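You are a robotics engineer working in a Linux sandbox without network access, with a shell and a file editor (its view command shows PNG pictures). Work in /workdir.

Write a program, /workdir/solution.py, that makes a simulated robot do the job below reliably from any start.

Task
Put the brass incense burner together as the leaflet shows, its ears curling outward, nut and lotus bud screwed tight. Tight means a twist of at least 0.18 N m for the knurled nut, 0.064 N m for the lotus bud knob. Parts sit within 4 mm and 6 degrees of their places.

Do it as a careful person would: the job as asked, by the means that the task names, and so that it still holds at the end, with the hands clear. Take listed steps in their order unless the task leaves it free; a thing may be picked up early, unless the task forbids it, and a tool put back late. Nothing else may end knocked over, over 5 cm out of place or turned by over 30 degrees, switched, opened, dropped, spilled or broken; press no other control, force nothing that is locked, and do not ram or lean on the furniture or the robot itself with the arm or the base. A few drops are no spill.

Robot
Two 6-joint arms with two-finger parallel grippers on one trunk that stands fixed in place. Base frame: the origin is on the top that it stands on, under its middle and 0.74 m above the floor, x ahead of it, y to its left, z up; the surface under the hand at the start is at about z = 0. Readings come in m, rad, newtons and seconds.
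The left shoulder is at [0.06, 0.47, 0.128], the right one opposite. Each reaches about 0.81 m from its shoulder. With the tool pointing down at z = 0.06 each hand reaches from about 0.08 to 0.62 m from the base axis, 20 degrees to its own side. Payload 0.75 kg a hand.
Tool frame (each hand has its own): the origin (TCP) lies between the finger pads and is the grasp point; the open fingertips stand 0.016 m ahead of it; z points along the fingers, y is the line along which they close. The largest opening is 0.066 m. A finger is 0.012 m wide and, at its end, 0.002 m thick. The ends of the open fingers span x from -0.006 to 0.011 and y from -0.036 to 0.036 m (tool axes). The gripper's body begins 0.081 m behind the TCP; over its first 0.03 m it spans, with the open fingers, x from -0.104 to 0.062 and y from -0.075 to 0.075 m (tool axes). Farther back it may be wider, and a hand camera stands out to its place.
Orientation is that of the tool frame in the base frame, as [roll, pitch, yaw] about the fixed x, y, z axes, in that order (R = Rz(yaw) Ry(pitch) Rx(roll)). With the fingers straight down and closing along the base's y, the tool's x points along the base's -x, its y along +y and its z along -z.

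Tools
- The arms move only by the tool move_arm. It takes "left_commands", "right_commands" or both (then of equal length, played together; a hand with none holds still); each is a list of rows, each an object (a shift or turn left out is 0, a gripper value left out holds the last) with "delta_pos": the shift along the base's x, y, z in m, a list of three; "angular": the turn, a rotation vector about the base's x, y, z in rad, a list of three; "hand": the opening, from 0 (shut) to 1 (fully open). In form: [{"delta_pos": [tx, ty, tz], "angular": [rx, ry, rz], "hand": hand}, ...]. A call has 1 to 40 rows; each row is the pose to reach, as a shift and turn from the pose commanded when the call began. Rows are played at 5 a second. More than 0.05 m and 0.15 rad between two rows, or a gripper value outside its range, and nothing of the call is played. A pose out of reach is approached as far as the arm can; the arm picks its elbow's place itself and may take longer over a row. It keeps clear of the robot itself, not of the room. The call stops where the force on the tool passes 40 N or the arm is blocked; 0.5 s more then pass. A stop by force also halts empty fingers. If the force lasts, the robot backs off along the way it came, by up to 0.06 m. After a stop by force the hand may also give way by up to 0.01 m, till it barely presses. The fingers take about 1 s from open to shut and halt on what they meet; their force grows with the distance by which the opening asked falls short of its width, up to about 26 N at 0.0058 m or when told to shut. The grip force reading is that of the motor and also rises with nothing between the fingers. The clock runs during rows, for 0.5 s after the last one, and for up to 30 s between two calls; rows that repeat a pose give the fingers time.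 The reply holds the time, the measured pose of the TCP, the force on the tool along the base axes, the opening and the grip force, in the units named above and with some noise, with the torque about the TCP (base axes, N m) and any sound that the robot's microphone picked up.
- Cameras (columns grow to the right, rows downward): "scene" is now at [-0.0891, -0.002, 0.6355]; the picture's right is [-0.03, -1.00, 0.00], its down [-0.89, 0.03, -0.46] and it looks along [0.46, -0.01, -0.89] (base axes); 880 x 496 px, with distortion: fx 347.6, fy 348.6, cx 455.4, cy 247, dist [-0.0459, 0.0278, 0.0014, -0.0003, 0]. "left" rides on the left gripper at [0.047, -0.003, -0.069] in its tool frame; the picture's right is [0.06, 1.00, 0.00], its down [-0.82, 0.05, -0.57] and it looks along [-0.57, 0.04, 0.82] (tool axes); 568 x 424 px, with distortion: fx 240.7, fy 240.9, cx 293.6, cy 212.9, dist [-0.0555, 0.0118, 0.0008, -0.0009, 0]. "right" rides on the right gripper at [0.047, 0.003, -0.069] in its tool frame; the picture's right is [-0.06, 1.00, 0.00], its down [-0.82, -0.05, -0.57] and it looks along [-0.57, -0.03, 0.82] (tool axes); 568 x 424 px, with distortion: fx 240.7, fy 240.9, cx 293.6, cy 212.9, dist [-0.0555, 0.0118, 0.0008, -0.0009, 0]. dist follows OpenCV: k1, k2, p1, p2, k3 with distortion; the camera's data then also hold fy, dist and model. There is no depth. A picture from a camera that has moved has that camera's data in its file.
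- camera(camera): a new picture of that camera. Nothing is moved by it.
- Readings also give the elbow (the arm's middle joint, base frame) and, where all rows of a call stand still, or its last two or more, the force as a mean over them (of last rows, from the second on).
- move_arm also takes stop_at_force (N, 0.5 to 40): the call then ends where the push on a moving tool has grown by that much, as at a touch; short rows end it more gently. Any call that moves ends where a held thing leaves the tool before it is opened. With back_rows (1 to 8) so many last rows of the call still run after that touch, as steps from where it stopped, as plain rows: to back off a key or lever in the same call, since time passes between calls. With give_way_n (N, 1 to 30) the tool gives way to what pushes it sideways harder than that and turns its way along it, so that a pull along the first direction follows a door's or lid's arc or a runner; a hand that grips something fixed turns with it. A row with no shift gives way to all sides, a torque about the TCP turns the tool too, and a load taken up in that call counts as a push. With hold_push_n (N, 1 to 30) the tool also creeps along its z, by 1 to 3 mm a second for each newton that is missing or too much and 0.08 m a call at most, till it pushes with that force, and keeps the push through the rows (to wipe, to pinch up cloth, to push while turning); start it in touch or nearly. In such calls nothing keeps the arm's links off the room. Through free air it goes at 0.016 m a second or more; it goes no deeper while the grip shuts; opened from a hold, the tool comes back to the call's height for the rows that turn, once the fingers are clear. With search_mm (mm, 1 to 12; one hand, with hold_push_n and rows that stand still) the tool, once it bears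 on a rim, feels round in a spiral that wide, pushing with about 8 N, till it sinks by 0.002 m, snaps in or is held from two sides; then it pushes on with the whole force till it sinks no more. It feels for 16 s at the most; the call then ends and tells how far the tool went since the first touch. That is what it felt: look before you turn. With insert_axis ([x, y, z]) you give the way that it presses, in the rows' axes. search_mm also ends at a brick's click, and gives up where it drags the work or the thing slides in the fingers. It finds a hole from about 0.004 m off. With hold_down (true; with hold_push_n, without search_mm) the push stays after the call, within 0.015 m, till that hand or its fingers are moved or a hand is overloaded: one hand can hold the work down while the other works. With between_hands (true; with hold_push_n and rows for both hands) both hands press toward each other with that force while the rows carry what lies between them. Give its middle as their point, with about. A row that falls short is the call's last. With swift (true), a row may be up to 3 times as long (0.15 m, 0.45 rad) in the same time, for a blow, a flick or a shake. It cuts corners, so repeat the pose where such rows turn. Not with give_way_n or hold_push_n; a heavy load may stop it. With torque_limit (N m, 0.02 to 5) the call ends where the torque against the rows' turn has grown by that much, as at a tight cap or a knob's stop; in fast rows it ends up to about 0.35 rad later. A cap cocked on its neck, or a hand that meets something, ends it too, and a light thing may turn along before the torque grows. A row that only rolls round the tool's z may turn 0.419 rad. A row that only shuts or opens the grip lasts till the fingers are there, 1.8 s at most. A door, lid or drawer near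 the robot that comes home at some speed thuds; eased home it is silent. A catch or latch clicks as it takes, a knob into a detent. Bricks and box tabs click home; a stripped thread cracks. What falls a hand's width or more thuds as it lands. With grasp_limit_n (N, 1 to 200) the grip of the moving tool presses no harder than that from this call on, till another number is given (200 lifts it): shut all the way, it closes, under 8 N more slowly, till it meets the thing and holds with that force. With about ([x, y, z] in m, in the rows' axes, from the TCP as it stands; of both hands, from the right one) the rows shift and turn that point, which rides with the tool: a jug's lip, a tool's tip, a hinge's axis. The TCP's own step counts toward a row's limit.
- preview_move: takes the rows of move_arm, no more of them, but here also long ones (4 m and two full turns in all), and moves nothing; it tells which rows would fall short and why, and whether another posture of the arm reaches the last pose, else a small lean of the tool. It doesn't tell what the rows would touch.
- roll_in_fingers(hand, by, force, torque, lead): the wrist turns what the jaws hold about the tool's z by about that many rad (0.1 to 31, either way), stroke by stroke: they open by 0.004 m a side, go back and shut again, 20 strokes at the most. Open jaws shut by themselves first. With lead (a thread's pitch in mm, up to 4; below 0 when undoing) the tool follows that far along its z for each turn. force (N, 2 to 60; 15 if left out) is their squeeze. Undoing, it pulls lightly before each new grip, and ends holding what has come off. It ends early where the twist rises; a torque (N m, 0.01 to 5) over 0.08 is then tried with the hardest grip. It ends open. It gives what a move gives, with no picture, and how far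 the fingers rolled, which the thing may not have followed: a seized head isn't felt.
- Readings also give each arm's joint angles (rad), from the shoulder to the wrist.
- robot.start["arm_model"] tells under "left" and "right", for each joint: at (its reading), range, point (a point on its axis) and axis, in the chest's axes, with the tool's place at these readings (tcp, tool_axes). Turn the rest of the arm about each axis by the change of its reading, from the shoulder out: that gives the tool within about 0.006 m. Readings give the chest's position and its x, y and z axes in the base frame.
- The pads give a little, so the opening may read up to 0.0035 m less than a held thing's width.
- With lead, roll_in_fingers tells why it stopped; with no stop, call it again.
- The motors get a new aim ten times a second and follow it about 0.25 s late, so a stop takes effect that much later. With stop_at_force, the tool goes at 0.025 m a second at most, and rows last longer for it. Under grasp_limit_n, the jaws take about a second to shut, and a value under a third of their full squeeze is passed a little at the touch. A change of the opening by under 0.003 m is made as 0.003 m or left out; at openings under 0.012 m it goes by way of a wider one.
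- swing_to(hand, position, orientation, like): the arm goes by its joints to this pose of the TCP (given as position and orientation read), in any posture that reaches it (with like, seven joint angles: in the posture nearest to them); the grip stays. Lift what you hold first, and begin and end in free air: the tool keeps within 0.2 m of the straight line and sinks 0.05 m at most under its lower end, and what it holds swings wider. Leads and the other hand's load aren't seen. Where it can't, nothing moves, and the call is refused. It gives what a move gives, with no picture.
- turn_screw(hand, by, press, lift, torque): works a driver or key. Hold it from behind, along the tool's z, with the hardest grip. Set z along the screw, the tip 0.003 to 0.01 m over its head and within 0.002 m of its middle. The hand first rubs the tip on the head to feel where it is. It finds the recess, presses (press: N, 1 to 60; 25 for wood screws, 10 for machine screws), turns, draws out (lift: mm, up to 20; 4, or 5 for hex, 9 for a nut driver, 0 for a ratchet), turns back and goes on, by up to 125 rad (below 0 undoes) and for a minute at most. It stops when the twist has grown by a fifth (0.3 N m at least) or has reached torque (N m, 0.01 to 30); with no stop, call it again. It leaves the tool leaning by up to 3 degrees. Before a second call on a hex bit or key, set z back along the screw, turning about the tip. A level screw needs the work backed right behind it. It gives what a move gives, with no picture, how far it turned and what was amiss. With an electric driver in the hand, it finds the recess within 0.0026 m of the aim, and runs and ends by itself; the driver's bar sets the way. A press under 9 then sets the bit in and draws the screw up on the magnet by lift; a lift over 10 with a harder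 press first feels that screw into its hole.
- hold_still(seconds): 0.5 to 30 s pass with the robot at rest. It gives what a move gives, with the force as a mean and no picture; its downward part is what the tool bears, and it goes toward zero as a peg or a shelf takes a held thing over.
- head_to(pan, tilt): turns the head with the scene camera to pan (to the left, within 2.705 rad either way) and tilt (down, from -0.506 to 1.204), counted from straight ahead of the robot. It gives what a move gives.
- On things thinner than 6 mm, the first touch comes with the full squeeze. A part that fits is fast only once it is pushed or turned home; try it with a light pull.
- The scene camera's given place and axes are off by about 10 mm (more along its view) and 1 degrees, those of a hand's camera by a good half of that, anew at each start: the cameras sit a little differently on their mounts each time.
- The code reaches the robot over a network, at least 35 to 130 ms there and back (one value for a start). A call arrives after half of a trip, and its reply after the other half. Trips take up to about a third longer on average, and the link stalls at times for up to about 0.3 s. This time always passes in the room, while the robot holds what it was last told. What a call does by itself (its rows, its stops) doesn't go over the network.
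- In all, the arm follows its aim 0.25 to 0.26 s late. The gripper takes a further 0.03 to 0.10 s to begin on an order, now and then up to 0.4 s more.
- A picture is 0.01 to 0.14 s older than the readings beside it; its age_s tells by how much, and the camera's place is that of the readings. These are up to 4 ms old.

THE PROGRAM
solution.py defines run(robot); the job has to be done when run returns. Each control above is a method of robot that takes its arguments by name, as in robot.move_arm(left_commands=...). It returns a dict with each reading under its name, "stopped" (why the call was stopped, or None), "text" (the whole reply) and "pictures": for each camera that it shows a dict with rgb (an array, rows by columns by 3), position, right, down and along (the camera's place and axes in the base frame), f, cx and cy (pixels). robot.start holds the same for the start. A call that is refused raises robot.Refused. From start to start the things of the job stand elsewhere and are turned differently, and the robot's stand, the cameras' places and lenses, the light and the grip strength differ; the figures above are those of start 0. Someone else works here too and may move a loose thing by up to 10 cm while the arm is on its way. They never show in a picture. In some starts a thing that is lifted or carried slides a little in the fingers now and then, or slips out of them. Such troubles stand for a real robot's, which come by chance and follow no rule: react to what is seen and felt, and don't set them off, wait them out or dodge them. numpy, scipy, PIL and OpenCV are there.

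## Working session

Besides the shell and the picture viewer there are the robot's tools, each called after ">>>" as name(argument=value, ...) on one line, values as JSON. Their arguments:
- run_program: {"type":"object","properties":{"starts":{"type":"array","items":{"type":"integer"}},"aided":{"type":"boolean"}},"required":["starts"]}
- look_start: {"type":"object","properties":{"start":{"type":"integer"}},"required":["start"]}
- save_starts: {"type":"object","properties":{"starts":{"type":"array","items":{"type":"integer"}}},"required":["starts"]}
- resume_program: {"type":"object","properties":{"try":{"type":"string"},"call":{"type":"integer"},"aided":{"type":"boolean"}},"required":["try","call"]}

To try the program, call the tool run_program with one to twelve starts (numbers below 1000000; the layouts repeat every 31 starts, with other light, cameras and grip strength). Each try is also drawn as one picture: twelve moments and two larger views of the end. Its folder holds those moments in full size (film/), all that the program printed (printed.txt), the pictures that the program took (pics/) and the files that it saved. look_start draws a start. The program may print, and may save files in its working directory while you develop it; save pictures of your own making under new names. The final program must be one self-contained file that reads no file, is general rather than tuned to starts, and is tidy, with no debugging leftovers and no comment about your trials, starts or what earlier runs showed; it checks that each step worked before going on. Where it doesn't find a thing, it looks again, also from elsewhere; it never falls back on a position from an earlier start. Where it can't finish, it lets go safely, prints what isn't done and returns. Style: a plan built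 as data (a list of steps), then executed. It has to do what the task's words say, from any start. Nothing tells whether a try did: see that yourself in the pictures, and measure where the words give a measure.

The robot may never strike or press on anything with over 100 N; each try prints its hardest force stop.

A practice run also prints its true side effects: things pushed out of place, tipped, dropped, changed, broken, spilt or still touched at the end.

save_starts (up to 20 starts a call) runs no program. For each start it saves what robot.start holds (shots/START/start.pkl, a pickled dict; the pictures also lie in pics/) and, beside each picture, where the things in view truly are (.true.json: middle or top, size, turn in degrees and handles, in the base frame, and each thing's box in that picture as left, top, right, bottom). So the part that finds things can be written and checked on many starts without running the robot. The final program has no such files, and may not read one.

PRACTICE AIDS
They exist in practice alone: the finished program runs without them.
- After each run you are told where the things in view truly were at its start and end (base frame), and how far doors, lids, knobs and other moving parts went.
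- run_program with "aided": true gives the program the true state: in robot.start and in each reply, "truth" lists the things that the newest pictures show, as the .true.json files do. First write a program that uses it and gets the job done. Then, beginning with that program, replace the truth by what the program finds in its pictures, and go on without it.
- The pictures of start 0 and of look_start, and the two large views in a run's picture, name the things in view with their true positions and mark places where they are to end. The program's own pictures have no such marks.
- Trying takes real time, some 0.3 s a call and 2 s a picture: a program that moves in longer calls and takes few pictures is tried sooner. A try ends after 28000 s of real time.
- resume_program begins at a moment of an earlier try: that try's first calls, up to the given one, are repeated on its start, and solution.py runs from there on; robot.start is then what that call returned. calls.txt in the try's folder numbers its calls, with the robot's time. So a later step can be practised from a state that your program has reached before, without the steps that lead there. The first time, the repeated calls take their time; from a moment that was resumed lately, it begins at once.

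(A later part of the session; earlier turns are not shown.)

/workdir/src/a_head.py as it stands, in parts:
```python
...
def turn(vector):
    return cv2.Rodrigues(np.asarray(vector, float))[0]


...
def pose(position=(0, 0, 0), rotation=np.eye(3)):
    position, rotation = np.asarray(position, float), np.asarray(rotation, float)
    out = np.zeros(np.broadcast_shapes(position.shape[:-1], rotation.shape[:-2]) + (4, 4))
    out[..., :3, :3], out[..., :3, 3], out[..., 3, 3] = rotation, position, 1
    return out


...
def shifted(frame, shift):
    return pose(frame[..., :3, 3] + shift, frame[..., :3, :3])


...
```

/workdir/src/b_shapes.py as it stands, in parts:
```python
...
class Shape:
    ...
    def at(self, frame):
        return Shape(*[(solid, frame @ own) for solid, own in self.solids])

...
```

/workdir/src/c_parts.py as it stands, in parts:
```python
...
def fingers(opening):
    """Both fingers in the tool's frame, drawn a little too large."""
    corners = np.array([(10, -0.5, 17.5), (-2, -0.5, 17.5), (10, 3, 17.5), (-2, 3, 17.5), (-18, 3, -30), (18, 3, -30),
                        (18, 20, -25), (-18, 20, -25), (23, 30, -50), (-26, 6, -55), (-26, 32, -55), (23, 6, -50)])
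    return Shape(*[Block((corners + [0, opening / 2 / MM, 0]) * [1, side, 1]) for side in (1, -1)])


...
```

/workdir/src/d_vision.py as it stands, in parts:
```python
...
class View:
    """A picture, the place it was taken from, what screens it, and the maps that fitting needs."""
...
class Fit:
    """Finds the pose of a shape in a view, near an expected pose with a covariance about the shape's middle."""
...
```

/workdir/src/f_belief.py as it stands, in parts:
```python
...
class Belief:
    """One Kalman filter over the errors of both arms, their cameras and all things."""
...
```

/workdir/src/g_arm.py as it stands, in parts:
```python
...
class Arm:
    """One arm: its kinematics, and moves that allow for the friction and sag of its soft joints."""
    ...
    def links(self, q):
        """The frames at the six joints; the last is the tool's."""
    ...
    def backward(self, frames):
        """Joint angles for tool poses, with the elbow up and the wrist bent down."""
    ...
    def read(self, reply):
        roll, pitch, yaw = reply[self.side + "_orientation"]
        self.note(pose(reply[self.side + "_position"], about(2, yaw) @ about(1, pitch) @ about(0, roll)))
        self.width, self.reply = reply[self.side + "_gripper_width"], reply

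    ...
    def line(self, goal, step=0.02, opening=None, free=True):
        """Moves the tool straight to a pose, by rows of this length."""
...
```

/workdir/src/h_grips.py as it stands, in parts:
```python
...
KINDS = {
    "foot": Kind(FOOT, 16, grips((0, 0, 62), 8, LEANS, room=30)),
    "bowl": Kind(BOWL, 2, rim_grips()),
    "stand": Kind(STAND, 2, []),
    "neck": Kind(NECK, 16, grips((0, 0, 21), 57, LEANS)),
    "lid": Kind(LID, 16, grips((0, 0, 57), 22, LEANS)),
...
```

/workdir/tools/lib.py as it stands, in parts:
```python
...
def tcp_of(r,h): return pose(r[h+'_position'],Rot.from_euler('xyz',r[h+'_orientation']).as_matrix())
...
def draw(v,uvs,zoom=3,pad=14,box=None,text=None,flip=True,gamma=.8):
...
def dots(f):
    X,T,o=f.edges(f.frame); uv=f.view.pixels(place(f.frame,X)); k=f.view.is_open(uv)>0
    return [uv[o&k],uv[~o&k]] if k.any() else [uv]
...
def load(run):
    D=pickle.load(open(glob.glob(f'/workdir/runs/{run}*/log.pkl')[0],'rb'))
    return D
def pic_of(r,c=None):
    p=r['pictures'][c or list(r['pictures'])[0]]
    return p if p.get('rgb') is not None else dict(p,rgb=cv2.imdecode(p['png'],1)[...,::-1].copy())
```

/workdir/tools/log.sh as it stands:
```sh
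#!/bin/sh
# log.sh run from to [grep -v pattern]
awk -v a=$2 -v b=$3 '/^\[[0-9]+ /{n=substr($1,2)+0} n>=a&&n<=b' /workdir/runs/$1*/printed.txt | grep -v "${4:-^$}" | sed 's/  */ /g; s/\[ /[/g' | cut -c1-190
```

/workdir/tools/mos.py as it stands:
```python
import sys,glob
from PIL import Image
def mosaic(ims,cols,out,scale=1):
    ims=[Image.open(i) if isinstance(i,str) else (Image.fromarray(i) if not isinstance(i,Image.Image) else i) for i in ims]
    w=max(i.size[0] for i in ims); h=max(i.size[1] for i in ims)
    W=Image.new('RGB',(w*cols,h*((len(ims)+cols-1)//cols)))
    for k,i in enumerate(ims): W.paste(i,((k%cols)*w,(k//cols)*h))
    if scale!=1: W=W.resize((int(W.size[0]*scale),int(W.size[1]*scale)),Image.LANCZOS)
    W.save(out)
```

```bash
cd /workdir; cat tools/lib.py; cat tools/plansim.py; python - <<'E'
import json
d=json.load(open('shots/0/pics/000_scene.true.json'))
for o in d if isinstance(d,list) else d.get('things',d): print(o)
E
```

```text
import glob,pickle,sys,json,time
sys.path.insert(0,'/workdir/tools')
for f in sorted(glob.glob('/workdir/src/[a-y]_*.py')): exec(compile(open(f).read(),f,'exec'))
from mos import mosaic
from scipy.spatial.transform import Rotation as Rot
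np.set_printoptions(precision=2,suppress=True,linewidth=200)
def tcp_of(r,h): return pose(r[h+'_position'],Rot.from_euler('xyz',r[h+'_orientation']).as_matrix())
def true_pose(o):
    n=o['name'].split()[-1]; c=np.array(o['centre']); H=o['size'][2]; R=about(2,np.radians(o['yaw']))
    if o['tilt']>80 and n in('nut','knob'): R=R@about(1,-np.pi/2)
    return pose(c-R[:,2]*H/2,R)
def draw(v,uvs,zoom=3,pad=14,box=None,text=None,flip=True,gamma=.8):
    A=np.concatenate(uvs)
    x0,y0=np.clip(A.min(0)-pad,0,v.size-20).astype(int); x1,y1=np.clip(A.max(0)+pad,[x0+20,y0+20],v.size).astype(int)
    if box: x0,y0,x1,y1=box
    if zoom>20: zoom=zoom/max(x1-x0,y1-y0)
    im=cv2.resize((255*(v.rgb[y0:y1,x0:x1]/255.)**gamma).astype(np.uint8),None,fx=zoom,fy=zoom,interpolation=cv2.INTER_CUBIC)
    for uv,col in zip(uvs,[(0,255,255),(255,0,255),(255,255,255),(255,0,0),(0,0,255)]*9):
        for u in uv:
            if abs(u).max()<3000: cv2.circle(im,tuple((((u-[x0,y0]+.5)*zoom-.5)*16).round().astype(int).tolist()),16,col,-1,cv2.LINE_AA,4)
    if flip: im=im[::-1,::-1].copy()
    if text: cv2.putText(im,text,(2,12),0,.42,(255,255,255))
    return im
def dots(f):
    X,T,o=f.edges(f.frame); uv=f.view.pixels(place(f.frame,X)); k=f.view.is_open(uv)>0
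    return [uv[o&k],uv[~o&k]] if k.any() else [uv]
def finger_hulls(w):
    P=np.array([(8.7,-.3,16.5),(-.8,-.85,15.2),(-17,3.55,-30),(17,18,-25),(22,28,-50),(-25,6,-55),(-25,30,-55)])*MM+[0,w/2,0]
    return [P*[1,s,1] for s in(1,-1)]
def load(run):
    D=pickle.load(open(glob.glob(f'/workdir/runs/{run}*/log.pkl')[0],'rb'))
    return D
def pic_of(r,c=None):
    p=r['pictures'][c or list(r['pictures'])[0]]
    return p if p.get('rgb') is not None else dict(p,rgb=cv2.imdecode(p['png'],1)[...,::-1].copy())
import sys; sys.path.insert(0,'/workdir/tools')
from lib import *
class R:
    def __init__(s,st): s.start=st
    def camera(s,camera): return dict(pictures=s.start['pictures'])
def desc(m):
    T=m.start@m.grip.frame; E=m.end@m.grip.frame
    return '%s%+.0f'%(m.arm.side[0],np.degrees(np.arcsin(-T[2,0])))
for s in eval(sys.argv[1]):
    st=pickle.load(open(f'/workdir/shots/{s}/start.pkl','rb')); w=Work(R(st)); t=time.time()
    w.viewpoints=lambda:[w.scene_view()]
    T=json.load(open(f'/workdir/shots/{s}/pics/000_scene.true.json'))['things']
    P={o['name'].split()[-1].replace('knob','bud'):o for o in T}
    w.find([w.things[n] for n in LARGE_TO_SMALL])
    for n in LARGE_TO_SMALL: w.things[n].lay(true_pose(P[n]),1,1)
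    out=[]
    for act,step in PLAN:
        th=w.things[step.part]; hops=[]
        try:
            if step.part=='foot':
                sites,costs=w.sites(); hops.append('site %.1f->%.1f %s'%(costs[0],costs.min(),(sites[costs.argmin()]-sites[0])[:2,3]))
                if costs.argmin()==0: out.append(hops[0]); continue
                goals=lambda:(sites[1:],costs[1:]); manner={}
            elif not step.support:
                if np.linalg.norm((th.middle - w.things["foot"].middle)[:2]) > ELBOW_ROOM - 0.02: continue
                goals=lambda:w.waiting_places(th); manner={}; hops.append('*')
            else: goals=lambda:w.seats(step); manner=dict(lift=step.lift,on_burner=True,upright=bool(step.torque))
            for k in range(5):
                m=w.planner(th).choose(*goals(),**manner); hops.append(desc(m)+('(%.0f)'%m.cost if k==0 else ''))
                if m.final: break
                th.lay(m.end,1,1)
            if step.support: sp=w.things[step.support]; th.put(sp,inverse(sp.frame)@m.end,spread(1,1))
            else: th.lay(m.end,1,1)
        except Trouble as e:
            hops.append('FAIL')
            if step.support: sp=w.things[step.support]; th.put(sp,step.seats[-1 if 'sec' in step.part else 0],spread(1,1))
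        out.append(step.part.split()[-1]+':'+','.join(hops))
    print(s,' '.join(out),'%.0fs'%(time.time()-t),flush=True)
{'name': 'burner foot', 'centre': [0.181, -0.047, 0.04], 'size': [0.132, 0.132, 0.08], 'yaw': 111.0, 'tilt': 0, 'foot_top_z': [0.0, 0.08], 'box': [444, 240, 509, 301]}
{'name': 'burner stem', 'centre': [0.399, -0.427, 0.018], 'size': [0.05, 0.05, 0.036], 'yaw': 64.0, 'tilt': 0, 'foot_top_z': [0.0, 0.036], 'box': [624, 166, 649, 189]}
{'name': 'burner bowl', 'centre': [0.182, 0.143, 0.028], 'size': [0.157, 0.112, 0.056], 'yaw': -93.0, 'tilt': 0, 'foot_top_z': [0.0, 0.056], 'box': [338, 237, 421, 293]}
{'name': 'burner ear', 'centre': [0.187, 0.3, 0.05], 'size': [0.039, 0.011, 0.085], 'yaw': -102.0, 'tilt': 1, 'foot_top_z': [0.008, 0.093], 'box': [284, 248, 301, 266]}
{'name': 'burner ear', 'centre': [0.204, 0.377, 0.05], 'size': [0.039, 0.011, 0.085], 'yaw': 78.0, 'tilt': 1, 'foot_top_z': [0.008, 0.093], 'box': [239, 239, 275, 261]}
{'name': 'burner neck', 'centre': [0.337, -0.226, 0.014], 'size': [0.108, 0.108, 0.028], 'yaw': -102.0, 'tilt': 0, 'foot_top_z': [0.0, 0.028], 'box': [529, 183, 577, 224]}
{'name': 'copper ash cup', 'centre': [0.282, -0.368, 0.018], 'size': [0.055, 0.055, 0.036], 'yaw': 109.0, 'tilt': 0, 'foot_top_z': [0.0, 0.036], 'box': [610, 206, 640, 234]}
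{'name': 'burner lid', 'centre': [0.456, 0.251, 0.037], 'size': [0.072, 0.072, 0.073], 'yaw': 105.0, 'tilt': 0, 'foot_top_z': [0.0, 0.073], 'box': [329, 144, 362, 178]}
{'name': 'knurled nut', 'centre': [0.108, -0.239, 0.013], 'size': [0.027, 0.027, 0.039], 'yaw': -2.0, 'tilt': 90, 'foot_top_z': [0.0, 0.027], 'box': [571, 290, 587, 313]}
{'name': 'lotus bud knob', 'centre': [0.424, 0.134, 0.013], 'size': [0.027, 0.027, 0.042], 'yaw': -170.0, 'tilt': 90, 'foot_top_z': [0.0, 0.027], 'box': [388, 166, 401, 182]}
{'name': 'leaflet', 'centre': [0.58, -0.165, 0.133], 'size': [0.42, 0.193, 0.265], 'yaw': -94.0, 'tilt': 0, 'foot_top_z': [0.0, 0.265], 'box': [429, 3, 628, 158]}
{'name': 'ear stand', 'centre': [0.195, 0.339, 0.014], 'size': [0.12, 0.06, 0.028], 'yaw': -102.0, 'tilt': 0, 'foot_top_z': [0.0, 0.028], 'box': [254, 247, 321, 285]}
```

```bash
cd /workdir; cat > /tmp/q1.py <<'E'
import sys; sys.path.insert(0,'/workdir/tools')
from lib import *
D=load(sys.argv[1]); h=sys.argv[4]
for i in range(int(sys.argv[2]),int(sys.argv[3])+1):
    n,k,r=D['log'][i]
    if n!='move_arm': print(i,n); continue
    rows=k.get(h+'_commands')
    if not rows: print(i,'other'); continue
    print(i,len(rows),'d',np.array(rows[-1]['delta_pos'])*1e3,'a',np.degrees(rows[-1]['angular']),'pos',np.array(r[h+'_position'])*1e3,'F',np.array(r[h+'_wrist_force']),'T',np.array(r[h+'_wrist_torque']),'w',r[h+'_gripper_width']*1e3,r['stopped'])
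E
python /tmp/q1.py 015 398 416 left; python - <<'E'
import sys; sys.path.insert(0,'/workdir/tools')
from lib import *
D=load('015'); print(D['log'][409][2]['text']); print(D['log'][415][2].get('truth'))
E
```

```text
398 5 d [-56.53   1.18 -23.31] a [-0.71  0.19  1.57] pos [179.4 -49.  215.4] F [  5.  -20.1   4.6] T [ 0.28  0.13 -0.05] w 21.3 None
399 2 d [-1.89  1.95 17.04] a [-1.49  0.01 -0.13] pos [178.5 -46.9 227.3] F [ 1.2  0.  -7.9] T [-0.24 -0.16 -0.02] w 21.3 None
400 camera
401 2 d [  4.83  -0.66 -13.4 ] a [-0.17  0.07  0.07] pos [181.3 -49.3 219.1] F [  4. -19.   4.] T [0.27 0.01 0.02] w 21.3 None
402 2 d [-3.18  2.28 -0.15] a [ 0.76 -0.06  0.13] pos [180.1 -48.3 218.9] F [  5.  -15.9   0.5] T [-0.23 -0.02 -0.06] w 21.3 None
403 camera
404 2 d [ 2.78 -1.    1.53] a [-0.9   0.33  0.52] pos [179.7 -48.  219.4] F [  2.5 -12.9   1.3] T [ 0.27 -0.02  0.  ] w 21.3 None
405 2 d [1.37 0.56 0.48] a [-0.   -0.34  0.1 ] pos [180.7 -47.8 221.8] F [  5.  -20.1   5.2] T [ 0.27  0.12 -0.04] w 21.3 None
406 2 d [ 0.06  0.11 -0.71] a [ 0.08 -0.16 -0.42] pos [180.8 -47.7 222. ] F [  3.7 -13.8   1.1] T [-0.06  0.05  0.03] w 21.3 None
407 2 d [-0.03  0.1  -0.54] a [ 0.06 -0.01 -0.06] pos [180.9 -47.4 221.9] F [  4.8 -18.7   4.6] T [0.19 0.1  0.02] w 21.3 None
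408 4 d [ 0.16 -0.43 -7.63] a [0.06 0.   0.01] pos [181.5 -47.4 213.9] F [  4.2 -19.4   4. ] T [0.29 0.14 0.02] w 21.3 None
409 3 d [-2.94 -0.93 -4.6 ] a [-0.04 -0.   -0.28] pos [181.5 -47.1 209. ] F [  4.9 -19.9   2.8] T [0.25 0.09 0.  ] w 21.3 None
410 4 d [ 0.42 -0.35 -6.3 ] a [0.01 0.16 0.51] pos [181.1 -48.5 208.9] F [  3.9 -13.6   3.1] T [ 0.27  0.14 -0.02] w 21.3 None
411 2 d [ 1.36 -2.3   2.02] a [ 0.27 -0.1   0.01] pos [181.3 -49.3 211.9] F [-1.3  8.3 -8.3] T [-0.24 -0.01 -0.03] w 21.3 None
412 2 d [0. 0. 0.] a [0. 0. 0.] pos [181.1 -49.6 212.3] F [-0.3  0.8 -3.8] T [ 0.08 -0.05  0.02] w 29.3 None
413 2 d [0. 0. 0.] a [0. 0. 0.] pos [181.7 -49.6 214.3] F [-2.6  7.  -5.8] T [-0.23 -0.15 -0.02] w 48.300000000000004 None
414 6 d [-1.63  5.61 44.3 ] a [ 0.25 -0.05 -0.49] pos [179.5 -42.7 265.7] F [-3.1 14.  -8.6] T [-0.26 -0.02 -0.07] w 48.300000000000004 None
415 camera
416 14 d [ 277.98  156.14 -163.53] a [13.43 10.6  49.41] pos [453.6 118.2 105.5] F [-13.3   9.7  -2.4] T [ 0.13  0.26 -0.02] w 66.0 None
t: 565.1
left_position: [0.1815, -0.0471, 0.209]
left_orientation: [-3.108, 0.274, 1.778]
left_wrist_force: [4.9, -19.9, 2.8]
left_wrist_torque: [0.25, 0.09, 0.0]
left_gripper_width: 0.0213
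left_gripper_force: 25.8
left_joint angles: [1.323, 0.428, 0.0, 1.059, 0.045, 1.382, -0.049]
left_elbow: [0.1039, 0.297, 0.376]
right_position: [0.2836, -0.4219, 0.2437]
right_orientation: [-3.119, 0.056, 3.114]
right_wrist_force: [2.6, 1.0, -0.2]
right_wrist_torque: [-0.02, -0.04, 0.03]
right_gripper_width: 0.0655
right_gripper_force: 0.2
right_joint angles: [0.244, -0.463, 0.0, 1.965, -0.037, 1.59, 0.271]
right_elbow: [-0.0182, -0.4891, 0.423]
left joints allow a turn about the tool's z of: [2.967, -2.967]
chest position: [-0.0001, -0.0001, 0.1279]
chest axes: [[1.0, 0.0, 0.0], [0.0, 1.0, 0.0], [0.0, 0.0, 1.0]]
head pan, tilt: [-0.028, 1.089]
[{'name': 'burner foot', 'centre': [0.181, -0.047, 0.04], 'size': [0.132, 0.132, 0.08], 'yaw': 110.0, 'tilt': 0, 'foot_top_z': [0.0, 0.08]}, {'name': 'burner stem', 'centre': [0.181, -0.047, 0.042], 'size': [0.05, 0.05, 0.036], 'yaw': 130.0, 'tilt': 0, 'foot_top_z': [0.024, 0.06]}, {'name': 'burner bowl', 'centre': [0.181, -0.047, 0.088], 'size': [0.157, 0.112, 0.056], 'yaw': -164.0, 'tilt': 0, 'foot_top_z': [0.06, 0.116]}, {'name': 'burner ear', 'centre': [0.262, -0.025, 0.122], 'size': [0.039, 0.011, 0.085], 'yaw': 16.0, 'tilt': 2, 'foot_top_z': [0.079, 0.165]}, {'name': 'burner ear', 'centre': [0.1, -0.069, 0.122], 'size': [0.039, 0.011, 0.085], 'yaw': -164.0, 'tilt': 2, 'foot_top_z': [0.079, 0.165]}, {'name': 'burner neck', 'centre': [0.182, -0.045, 0.123], 'size': [0.108, 0.108, 0.028], 'yaw': -66.0, 'tilt': 0, 'foot_top_z': [0.109, 0.137]}, {'name': 'copper ash cup', 'centre': [0.182, -0.046, 0.133], 'size': [0.055, 0.055, 0.036], 'yaw': 163.0, 'tilt': 0, 'foot_top_z': [0.115, 0.151]}, {'name': 'burner lid', 'centre': [0.182, -0.045, 0.156], 'size': [0.072, 0.072, 0.073], 'yaw': 40.0, 'tilt': 0, 'foot_top_z': [0.12, 0.193]},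 {'name': 'knurled nut', 'centre': [0.181, -0.047, 0.083], 'size': [0.027, 0.027, 0.039], 'yaw': -88.0, 'tilt': 0, 'foot_top_z': [0.064, 0.103]}, {'name': 'lotus bud knob', 'centre': [0.424, 0.134, 0.013], 'size': [0.027, 0.027, 0.042], 'yaw': -170.0, 'tilt': 90, 'foot_top_z': [0.0, 0.027]}, {'name': 'leaflet', 'centre': [0.58, -0.165, 0.133], 'size': [0.42, 0.193, 0.265], 'yaw': -94.0, 'tilt': 0, 'foot_top_z': [0.0, 0.265]}]
```

```bash
cd /workdir; cat > tools/ovl.py <<'E'
# ovl.py run call:name[:e] ... -> /tmp/o.png ; overlay of the fit (or expected) on the picture
import sys; sys.path.insert(0,'/workdir/tools')
from lib import *
D=load(sys.argv[1]); ims=[]
size=int(sys.argv[2])
for a in sys.argv[3:]:
    c,name,*e=a.split(':'); c=int(c)
    N=[n for n in D['notes'] if n['call']==c and name in n['name']][0]
    v=View(pic_of(D['log'][c][2]),N['cam'],screen=fingers(N['width']).at(N['tool']))
    shape=KINDS[N['name'].split()[-1]].shape
    oth=[KINDS[k.split()[-1]].shape.at(f) for k,f in N['world'].items() if k!=N['name']]
    f=Fit(v,shape,N['expected'],N['prior'],sum(oth[1:],oth[0])); f.frame=N['expected'] if e else N['frame']
    ims.append(draw(v,dots(f),zoom=size,pad=25,text=a+' q%.2f'%N['q']))
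H=max(i.shape[0] for i in ims); W=max(i.shape[1] for i in ims)
ims=[np.pad(i,((0,H-i.shape[0]),(0,W-i.shape[1]),(0,0))) for i in ims]
per=max(1,1500//W)
while len(ims)%per and len(ims)>per: ims.append(0*ims[0])
im=np.vstack([np.hstack(ims[i:i+per]) for i in range(0,len(ims),per)])
cv2.imwrite('/tmp/o.png',im[...,::-1])
E
OMP_NUM_THREADS=1 python tools/ovl.py 015 490 415:lid:e 415:lid 384:lid 392:lid 403:lid 381:cup:e
```

```text
(no output)
```

View /tmp/o.png

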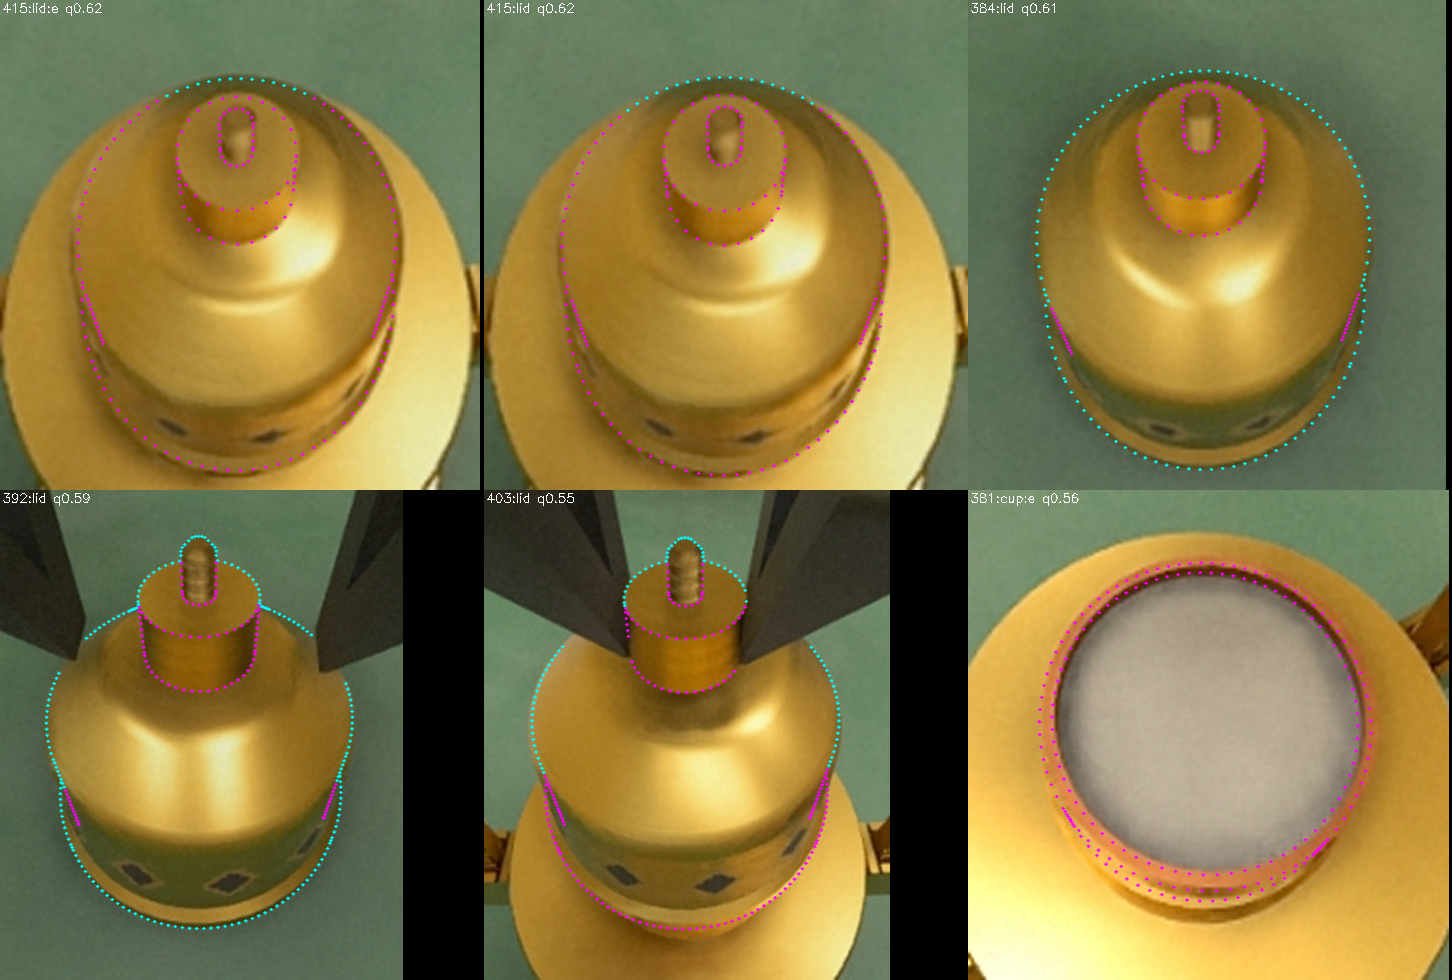

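```bash
cd /workdir; python /tmp/q1.py 015 200 245 right | cut -c1-200; tools/log.sh 015 196 245 "fit r\|err"; python - <<'E'
import sys; sys.path.insert(0,'/workdir/tools')
from lib import *
D=load('015')
for i in range(196,245):
    r=D['log'][i][2]
    if r.get('stopped'): print(i,[l for l in r['text'].split('\n') if not l.startswith(('left','right_','chest','head'))])
E
```

```text
200 2 d [ 0.54  3.29 10.67] a [0.79 0.05 0.7 ] pos [176.4 -36.3  86.1] F [ -3.4 -12.1  -5.8] T [ 0.56 -0.34 -0.01] w 24.0 None
201 2 d [0. 0. 0.] a [0. 0. 0.] pos [175.7 -36.8  86.4] F [-2.1 -6.2 -3.4] T [ 0.25 -0.15 -0.01] w 38.0 None
202 14 d [0. 0. 0.] a [-18.   -11.33 307.72] pos [176.4 -35.5  85.6] F [ 1.4 10.1  0.5] T [-0.09 -0.08  0.04] w 38.0 None
203 camera
204 2 d [ 0.62 -2.79  9.75] a [ 1.37 -0.68 -0.49] pos [177.3 -37.   89.6] F [ 3.8 15.7 -0.1] T [-0.21  0.1  -0.02] w 38.0 None
205 2 d [ 0.13  1.82 -6.41] a [-0.78  0.28  0.11] pos [177.5 -37.1  89.7] F [-1.5 -3.3 -2.4] T [0.14 0.06 0.02] w 38.0 None
206 2 d [0. 0. 0.] a [0. 0. 0.] pos [176.9 -37.   89.8] F [-2.  -3.   1.2] T [ 0.17 -0.03  0.02] w 25.7 None
207 2 d [-0.41 -0.01  0.19] a [0.07 0.09 0.07] pos [176.9 -37.   89.8] F [-1.  -2.5 -0.5] T [ 0.31  0.03 -0.01] w 25.7 None
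208 2 d [ -0.58  -2.23 -13.64] a [-1.52  0.38  0.02] pos [176.9 -37.   89.8] F [-1.1 -0.1 12. ] T [-0.15  0.06 -0.01] w 25.7 None
209 14 d [ 0.05  0.02 -0.86] a [  17.73    6.61 -308.43] pos [176.4 -36.3  85.7] F [1.2 8.6 9.3] T [-0.27  0.23  0.  ] w 25.5 None
210 2 d [ 0.04  3.04 10.4 ] a [0.88 0.23 0.58] pos [176.4 -36.3  85.7] F [ 0.1 -4.6 -3.6] T [ 0.43 -0.17  0.01] w 25.5 None
211 2 d [0. 0. 0.] a [0. 0. 0.] pos [175.7 -38.   85.8] F [-0.1 -1.5 -2.1] T [ 0.16 -0.1   0.01] w 38.5 None
212 14 d [0. 0. 0.] a [-16.39 -11.49 307.85] pos [175.8 -35.1  86.5] F [ 0.1  4.8 -0.4] T [ 0.16 -0.11 -0.04] w 38.5 None
213 camera
214 2 d [-1.77 -2.37  9.4 ] a [ 1.44 -1.06 -0.28] pos [176.2 -38.8  89.7] F [ 4.3 15.6  0.6] T [-0.26  0.14 -0.01] w 38.5 None
215 2 d [  0.04   3.17 -13.93] a [-1.78  0.64 -0.11] pos [175.7 -39.1  87.2] F [ -4.1 -13.   -2.6] T [ 0.19 -0.09  0.02] w 38.5 None
216 2 d [0.2  0.83 0.59] a [ 0.09 -0.02 -0.02] pos [175.9 -37.6  88.2] F [ -3.4 -13.6  -2. ] T [ 0.26 -0.1   0.05] w 38.5 None
217 2 d [ 1.09 -1.9   6.12] a [ 0.7  -0.32  0.14] pos [176.  -37.6  88.6] F [-0.2 -1.  -1.9] T [0.12 0.07 0.05] w 38.5 None
218 2 d [0. 0. 0.] a [0. 0. 0.] pos [176.3 -37.5  88.6] F [-1.1 -3.5 -0.7] T [ 0.24 -0.23  0.01] w 25.7 None
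219 2 d [0.39 0.07 0.41] a [-0.09  0.07  0.12] pos [176.3 -37.5  88.5] F [-1.1 -3.6 -0.3] T [ 0.23 -0.24  0.03] w 25.7 None
220 2 d [ -0.65  -2.49 -13.94] a [-1.43  0.36  0.03] pos [176.3 -37.5  88.5] F [ 0.2  1.9 11. ] T [-0.32  0.13 -0.06] w 25.7 None
221 14 d [ 0.05  0.02 -0.86] a [  18.23    5.67 -308.17] pos [177.4 -36.9  86.7] F [0.6 2.2 1.4] T [ 0.19 -0.11 -0.09] w 25.7 stopped in row 4 (right hand): the torque grew by the amount asked; the co
222 2 d [ 0.76  3.22 17.4 ] a [ 0.72 -0.54 -0.17] pos [177.4 -37.6  92.2] F [ -1.9 -12.2 -15.9] T [ 0.39 -0.14  0.11] w 25.7 None
223 2 d [0. 0. 0.] a [0. 0. 0.] pos [177.1 -36.4  93.6] F [-0.8 -3.1 -6.6] T [ 0.14 -0.08 -0.01] w 37.699999999999996 None
224 4 d [0. 0. 0.] a [  6.46   3.67 -82.26] pos [177.  -36.9  97.9] F [-0.1 -7.7 -5.4] T [ 0.28 -0.04  0.04] w 37.699999999999996 None
225 camera
226 2 d [ 0.44 -2.57  7.25] a [0.68 0.47 1.06] pos [176.5 -36.8 100.7] F [ 1.5  9.1 -2.7] T [-0.18 -0.06 -0.04] w 37.699999999999996 None
227 2 d [  0.35  -3.02 -28.64] a [-1.75  1.6  -0.62] pos [176.3 -36.3  89.5] F [-0.2 -0.9  3.4] T [-0.01  0.04  0.06] w 37.699999999999996 None
228 2 d [ 0.81  0.4  15.83] a [ 2.37 -0.33 -0.1 ] pos [177.  -37.5  89.4] F [ 4.  16.3 -0.3] T [-0.08  0.04 -0.04] w 37.699999999999996 None
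229 2 d [-0.8   1.94 -3.43] a [-0.94 -0.05 -0.15] pos [176.9 -38.8  89.6] F [-1.6 -5.2 -3.6] T [0.29 0.   0.02] w 37.699999999999996 None
230 2 d [0. 0. 0.] a [0. 0. 0.] pos [177.2 -38.6  89.8] F [-1.4 -5.7 -0.7] T [ 0.38 -0.18  0.02] w 25.0 None
231 2 d [ -1.1   -4.11 -15.98] a [-1.65  0.44  0.03] pos [177.1 -38.6  89.8] F [ 2.2  9.  16.3] T [-0.52  0.27 -0.06] w 25.0 None
232 33 d [0. 0. 0.] a [  1.89   1.03 -46.17] pos [177.  -38.5  89.7] F [-0.1  0.5 -0.1] T [ 0.14  0.17 -0.18] w 25.0 stopped in row 4 (right hand): the torque grew by the amount asked; the commanded p
233 2 d [1.95 0.56 5.66] a [ 1.59  0.7  -0.71] pos [177.2 -38.6  89.6] F [ 1.3  7.9 -0.5] T [-0.28 -0.34  0.01] w 25.0 None
234 2 d [0. 0. 0.] a [0. 0. 0.] pos [177.9 -37.1  89.5] F [ 2.2 13.   0.9] T [-0.27  0.05 -0.06] w 38.0 None
235 1 d [0. 0. 0.] a [-0.06 -0.06  1.25] pos [177.7 -37.2  89.4] F [ 1.6  8.7 -1. ] T [-0.12 -0.02  0.02] w 38.0 None
236 camera
237 2 d [-1.44 -1.01 -5.19] a [0.2  0.17 0.01] pos [177.7 -37.6  86.5] F [ 2.5 12.2  1.4] T [-0.27  0.13 -0.03] w 38.0 None
238 2 d [2.01 2.17 2.87] a [ 0.72  0.48 -0.05] pos [178.2 -37.   86.6] F [ 1.7  5.7 -1.1] T [-0.17 -0.05  0.  ] w 38.0 None
239 2 d [0. 0. 0.] a [0. 0. 0.] pos [176.7 -36.4  86.3] F [2.1 9.5 0.7] T [-0.42  0.03  0.01] w 25.0 None
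240 2 d [ -0.64  -2.21 -16.42] a [-0.96  0.27  0.04] pos [176.7 -36.5  86.2] F [-0.9  3.7 16.7] T [-0.52  0.3  -0.02] w 25.0 None
241 32 d [0. 0. 0.] a [  1.61   2.12 -45.02] pos [176.7 -36.2  86.1] F [-0.7 -4.6  0.6] T [ 0.36  0.14 -0.14] w 25.0 stopped in row 4 (right hand): the torque grew by the amount asked; the commanded p
242 2 d [1.88 0.84 6.63] a [ 1.5   0.39 -0.73] pos [176.7 -36.3  86. ] F [0.6 9.1 1.6] T [-0.37 -0.22 -0.01] w 25.0 None
243 2 d [0. 0. 0.] a [0. 0. 0.] pos [178.6 -35.3  86. ] F [ 2.8 12.9  1.2] T [-0.29 -0.01  0.05] w 40.0 None
244 6 d [ 0.58  1.88 56.33] a [ 1.84 -0.54  0.17] pos [179.7 -34.6 134.3] F [-0.8 -0.9 -8.2] T [ 0.24 -0.13  0.  ] w 40.0 None
245 camera
[196 292s] regrip h 65.9 in hand [0.2 -0.6 28.9] w 25.7 {'nut': (0.086, 178.0), 'bowl': (0.088, -165.0), 'foot': (0.04, 111.0)}
[199 297s] twist {'pitch': 0.001, 'torque_limit': 0.1} True roll 2.678 cmd 2.700 z 91.2 F [-0.3 7.4 8.7] Tz -0.03 w 24.5
[202 303s] twist {} True roll -2.692 cmd -2.700 z 90.4 F [1.4 10.1 0.5] Tz -0.05 w 38.0
[206 307s] regrip h 64.8 in hand [-0.3 -0.6 29.5] w 25.7 {'nut': (0.085, -123.0), 'bowl': (0.088, -165.0), 'foot': (0.04, 111.0)}
[209 312s] twist {'pitch': 0.001, 'torque_limit': 0.1} True roll 2.679 cmd 2.700 z 90.5 F [1.2 8.6 9.3] Tz -0.01 w 25.5
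[212 318s] twist {} True roll -2.694 cmd -2.700 z 91.3 F [0.1 4.8 -0.4] Tz 0.04 w 38.5
[218 324s] regrip h 63.7 in hand [0.2 -0.7 29.3] w 25.7 {'nut': (0.084, -65.0), 'bowl': (0.088, -164.0), 'foot': (0.04, 111.0)}
[221 328s] !! move_arm stopped in row 4 (right hand): the torque grew by the amount asked; the commanded pose is now the measured one []
[221 328s] twist {'pitch': 0.001, 'torque_limit': 0.1} False roll -1.947 cmd -1.947 z 91.1 F [0.6 2.2 1.4] Tz 0.10 w 25.7
[221 328s] == mark tighten nut
[224 331s] twist {} True roll -0.508 cmd -0.500 z 102.5 F [-0.1 -7.7 -5.4] Tz -0.01 w 37.7
[230 337s] regrip h 63.1 in hand [-2. -0.6 31.4] w 25.0 {'nut': (0.083, -89.0), 'bowl': (0.088, -165.0), 'foot': (0.04, 110.0)}
[232 339s] !! move_arm stopped in row 4 (right hand): the torque grew by the amount asked; the commanded pose is now the measured one []
[232 339s] twist {'torque_limit': 0.252} False roll -0.473 cmd -0.473 z 94.4 F [-0.1 0.5 -0.1] Tz 0.19 w 25.0
[235 342s] twist {} True roll -0.510 cmd -0.500 z 94.2 F [1.6 8.7 -1. ] Tz -0.03 w 38.0
[239 346s] regrip h 63.1 in hand [1.6 -0.9 28. ] w 25.0 {'nut': (0.083, -89.0), 'bowl': (0.088, -165.0), 'foot': (0.04, 110.0)}
[241 349s] !! move_arm stopped in row 4 (right hand): the torque grew by the amount asked; the commanded pose is now the measured one []
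[241 349s] twist {'torque_limit': 0.252} False roll -0.480 cmd -0.480 z 90.8 F [-0.7 -4.6 0.6] Tz 0.16 w 25.0
[245 352s] == mark put_on first ear
[245 352s] TAKE first ear left pitch 15 cost 3.7 final
221 ['t: 327.7', "right joints allow a turn about the tool's z of: [4.887, -1.047]", 'stopped in row 4 (right hand): the torque grew by the amount asked; the commanded pose is now the measured one']
232 ['t: 339.3', "right joints allow a turn about the tool's z of: [3.491, -2.443]", 'stopped in row 4 (right hand): the torque grew by the amount asked; the commanded pose is now the measured one']
241 ['t: 348.6', "right joints allow a turn about the tool's z of: [3.491, -2.443]", 'stopped in row 4 (right hand): the torque grew by the amount asked; the commanded pose is now the measured one']
```

```bash
cd /workdir; cat > /tmp/q2.py <<'E'
import sys; sys.path.insert(0,'/workdir/tools')
from lib import *
import matplotlib; matplotlib.use('Agg'); import matplotlib.pyplot as plt
D=load(sys.argv[1])
class R: start=D['log'][0][2]
fig,ax=plt.subplots(4,6,figsize=(18,11))
for hi,h in enumerate(('left','right')):
    a=Arm(R,h,Belief()); cmd=a.command.copy(); X=[];Y=[];I=[];S=[];seg=0;Q=[]
    for i,(n,k,r) in enumerate(D['log']):
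        if n!='move_arm' or not k.get(h+'_commands'): continue
        row=k[h+'_commands'][-1]
        cmd=pose(cmd[:3,3]+row['delta_pos'],turn(row['angular'])@cmd[:3,:3]); T=tcp_of(r,h)
        if r['stopped']: cmd=T; seg+=1
        q=a.backward(T); L=a.links(q)
        J=np.array([np.r_[np.cross(f[:3,x],T[:3,3]-f[:3,3]),f[:3,x]] for f,x in zip(L,(2,1,1,2,1,2))]).T
        X.append(q-a.backward(cmd)); Y.append(J.T@np.r_[r[h+'_wrist_force'],r[h+'_wrist_torque']]); I.append(i); S.append(seg); Q.append(q)
    X,Y,S,Q=map(np.array,(X,Y,S,Q))
    for j in range(6):
        ax[2*hi,j].scatter(X[:,j]*1e3,Y[:,j],c=I,s=8,cmap='jet'); ax[2*hi,j].set_title(f'{h} {j}')
        p=np.polyfit(X[:,j],Y[:,j],1); print(h,j,p,np.std(Y[:,j]-np.polyval(p,X[:,j])))
        ax[2*hi+1,j].scatter(I,X[:,j]*1e3-Y[:,j]/p[0]*1e3,c=S,s=8,cmap='jet')
plt.tight_layout(); plt.savefig('/tmp/o.png',dpi=80)
E
OMP_NUM_THREADS=1 python /tmp/q2.py 015
```

```text
Traceback (most recent call last):
  File "/tmp/q2.py", line 3, in <module>
    import matplotlib; matplotlib.use('Agg'); import matplotlib.pyplot as plt
    ^^^^^^^^^^^^^^^^^
ModuleNotFoundError: No module named 'matplotlib'
```

View /tmp/o.png

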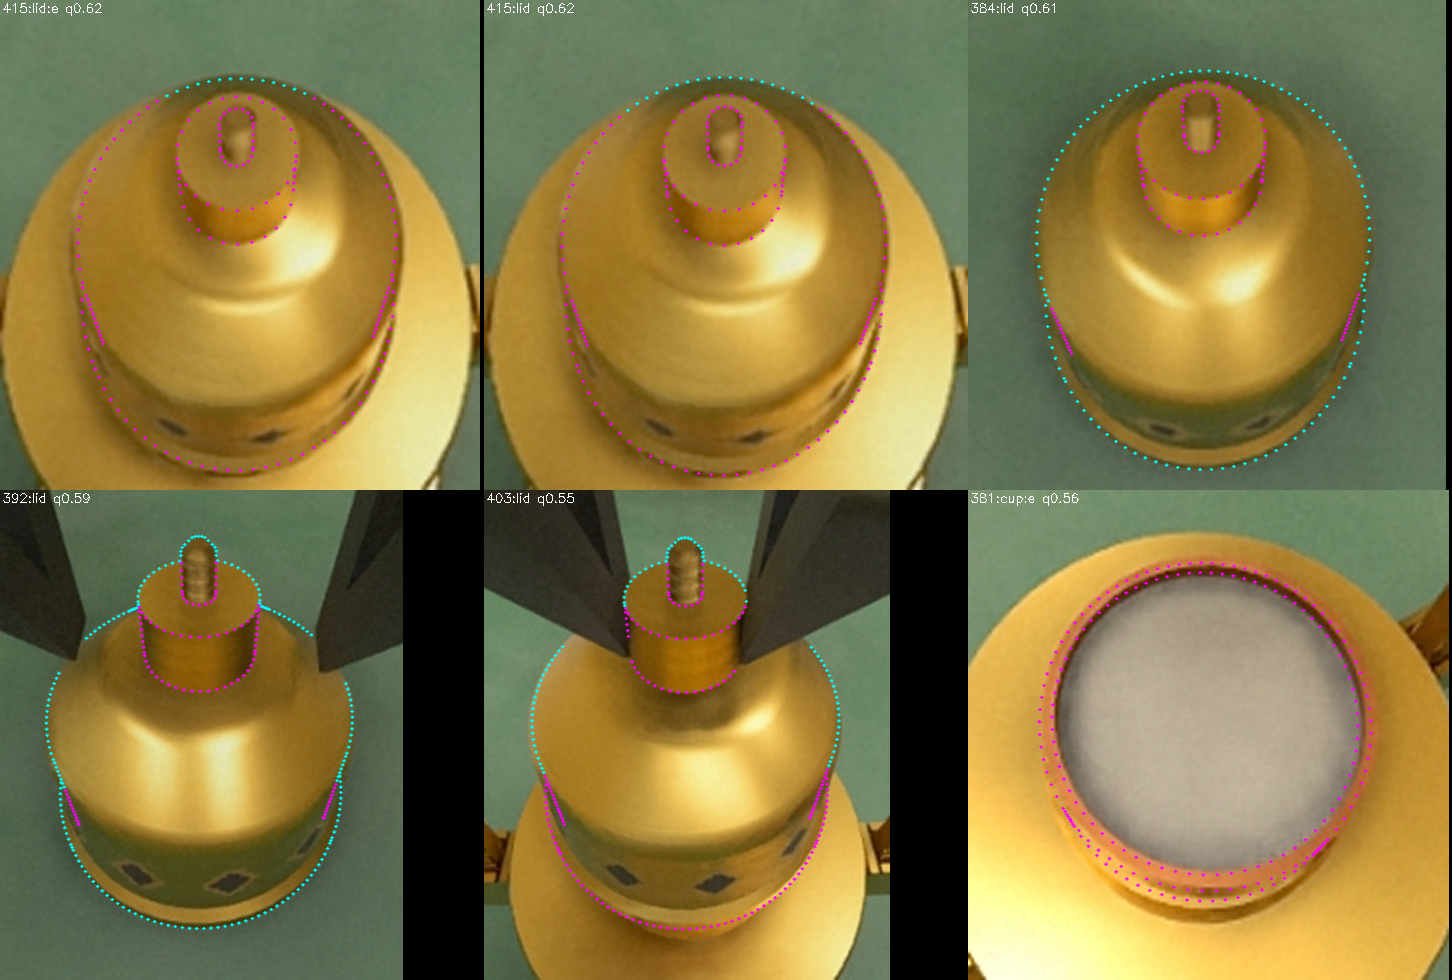

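```bash
cd /workdir; cat >> tools/lib.py <<'E'
def scatter(x,y,c=None,title='',size=(250,230)):
    im=np.full((size[1],size[0],3),255,np.uint8); x,y=np.asarray(x,float),np.asarray(y,float)
    c=np.zeros(len(x)) if c is None else np.asarray(c,float); col=cv2.applyColorMap((255*(c-c.min())/(np.ptp(c)+1e-9)).astype(np.uint8),cv2.COLORMAP_JET)[:,0]
    f=lambda v,V,n:int(8+(n-30)*(v-V.min())/(np.ptp(V)+1e-9))
    cv2.line(im,(f(0,x,size[0]),0),(f(0,x,size[0]),999),(200,200,200)); cv2.line(im,(0,size[1]-f(0,y,size[1])),(999,size[1]-f(0,y,size[1])),(200,200,200))
    for a,b,k in zip(x,y,col): cv2.circle(im,(f(a,x,size[0]),size[1]-f(b,y,size[1])),2,k.tolist(),-1)
    cv2.putText(im,'%s x%.3g:%.3g y%.3g:%.3g'%(title,x.min(),x.max(),y.min(),y.max()),(1,10),0,.36,(0,0,0)); cv2.rectangle(im,(0,0),(size[0]-1,size[1]-1),0)
    return im
E
python - <<'E'
s=open('/tmp/q2.py').read()
s=s.replace("import matplotlib; matplotlib.use('Agg'); import matplotlib.pyplot as plt\n","").replace("fig,ax=plt.subplots(4,6,figsize=(18,11))","G=[[],[],[],[]]")
s=s.replace("ax[2*hi,j].scatter(X[:,j]*1e3,Y[:,j],c=I,s=8,cmap='jet'); ax[2*hi,j].set_title(f'{h} {j}')","G[2*hi].append(scatter(X[:,j]*1e3,Y[:,j],I,h[0]+str(j)))")
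s=s.replace("ax[2*hi+1,j].scatter(I,X[:,j]*1e3-Y[:,j]/p[0]*1e3,c=S,s=8,cmap='jet')","G[2*hi+1].append(scatter(I,X[:,j]*1e3-Y[:,j]/p[0]*1e3,S))")
s=s.replace("plt.tight_layout(); plt.savefig('/tmp/o.png',dpi=80)","cv2.imwrite('/tmp/o.png',np.vstack([np.hstack(g) for g in G]))")
open('/tmp/q2.py','w').write(s)
E
OMP_NUM_THREADS=1 python /tmp/q2.py 015
```

```text
left 0 [19.7   0.13] 0.5962471703180169
left 1 [34.78 -0.64] 2.4368698188450204
left 2 [92.18 -2.29] 2.978334500253463
left 3 [ 3.03 -0.03] 0.19374293045725474
left 4 [-31.43  -0.75] 2.2535274214957055
left 5 [ 0.46 -0.  ] 0.042177991245249576
right 0 [11.98  0.12] 0.49060535034374525
right 1 [48.41 -1.26] 2.192592893554706
right 2 [72.17 -1.5 ] 2.816397020305695
right 3 [ 2.35 -0.01] 0.2151777306118398
right 4 [-9.89 -0.42] 1.5199693524296747
right 5 [0.54 0.  ] 0.03795283113451558
```

View /tmp/o.png

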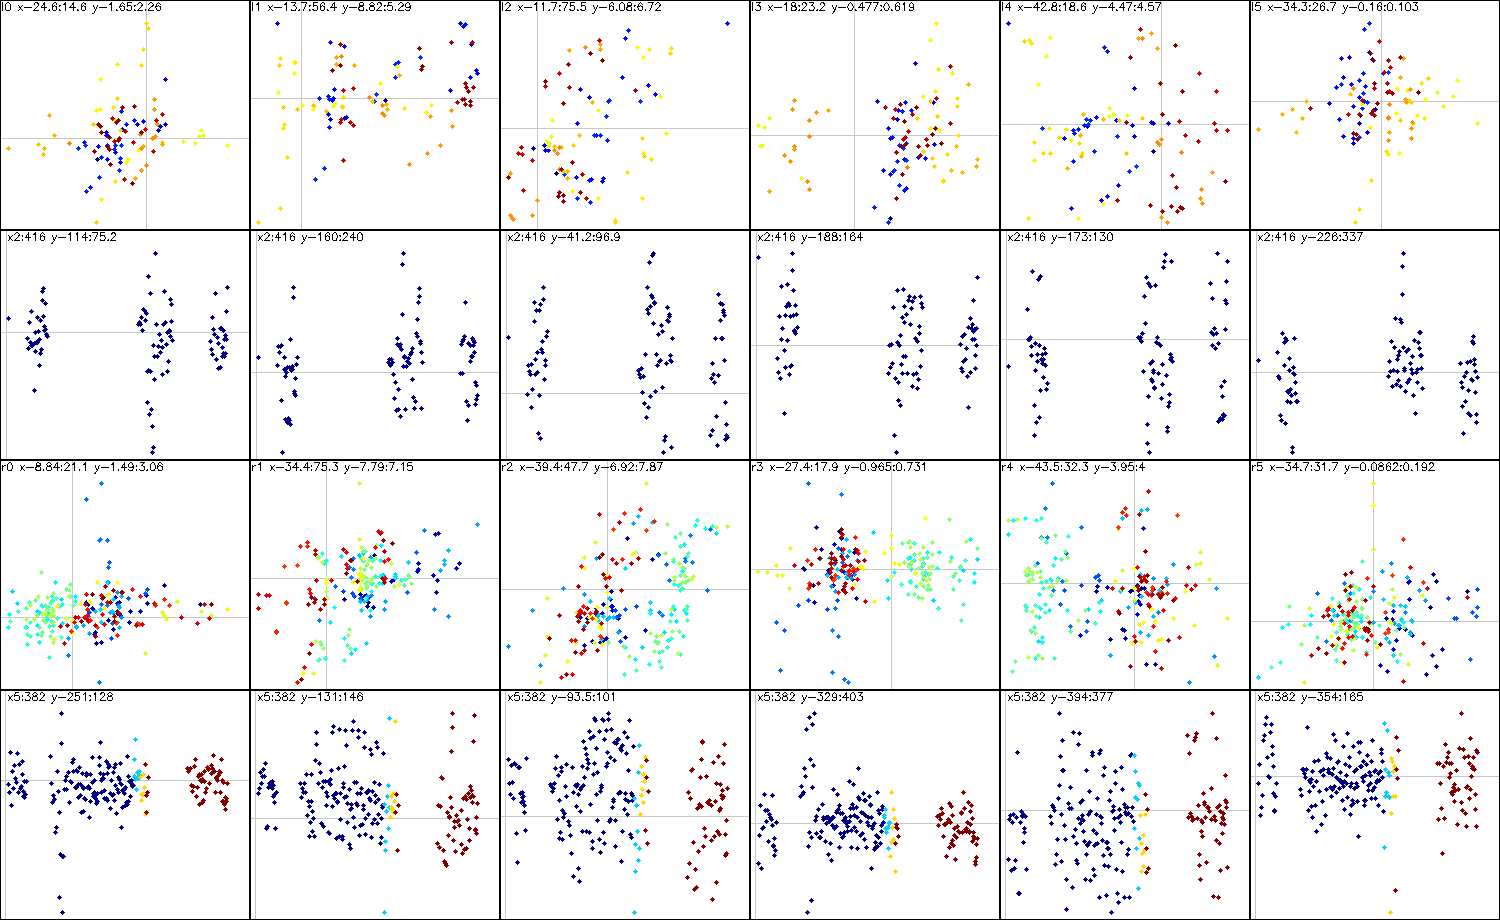

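```bash
cd /workdir; cat > /tmp/q3.py <<'E'
import sys; sys.path.insert(0,'/workdir/tools')
from lib import *
from scipy.optimize import least_squares
D=load(sys.argv[1])
class R: start=D['log'][0][2]
G=[]
for hi,h in enumerate(('left','right')):
    a=Arm(R,h,Belief()); cmd=a.command.copy(); C=[];Y=[];I=[];Q=[];Gt=[]
    for i,(n,k,r) in enumerate(D['log']):
        if n!='move_arm' or not k.get(h+'_commands'): continue
        row=k[h+'_commands'][-1]
        cmd=pose(cmd[:3,3]+row['delta_pos'],turn(row['angular'])@cmd[:3,:3]); T=tcp_of(r,h)
        if r['stopped']: break
        q=a.backward(T); L=a.links(q); W=L[4][:3,3]
        J=np.array([np.r_[np.cross(f[:3,x],W-f[:3,3]),f[:3,x]] for f,x in zip(L,(2,1,1,2,1,2))]).T
        y=J.T@np.r_[r[h+'_wrist_force'],r[h+'_wrist_torque']]; y[:3]=J[:3,:3].T@r[h+'_wrist_force']
        C.append(cmd); Y.append(y); I.append(i); Q.append(q)
    C,Y,Q=map(np.array,(C,Y,Q))
    def lag(p): return Q-a.backward(shifted(C,p[:3])@pose(rotation=turn(p[3:6])))
    def res(p):
        X=lag(p); return np.concatenate([X[:,j]-Y[:,j]*p[6+j] for j in range(6)])*1e3
    s=least_squares(res,np.zeros(12),loss='soft_l1',f_scale=3); p=s.x; X=lag(p)
    print(h,'offset',p[:6]*1e3,'kp',1/p[6:],'res',res(p).reshape(6,-1).std(1),res(p).reshape(6,-1).mean(1))
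    G.append([scatter(X[:,j]*1e3,Y[:,j],I,h[0]+str(j)) for j in range(6)])
cv2.imwrite('/tmp/o.png',np.vstack([np.hstack(g) for g in G]))
E
OMP_NUM_THREADS=1 python /tmp/q3.py 015
```

```text
left offset [-0.21 -0.49 -6.46 -9.67 11.99  3.42] kp [293.8   98.44 290.91  37.53  50.69  16.02] res [ 3.62 13.88  7.67  3.83  6.01  5.34] [ 0.24 11.66  4.79 -0.79  3.33  0.01]
right offset [ 0.52  1.65 -7.78 10.78 10.   -1.43] kp [312.33 196.1  986.11  81.61  57.22  33.26] res [2.08 8.45 7.61 3.69 4.42 6.11] [-0.24 11.78  7.59 -0.28  4.63  0.11]
```

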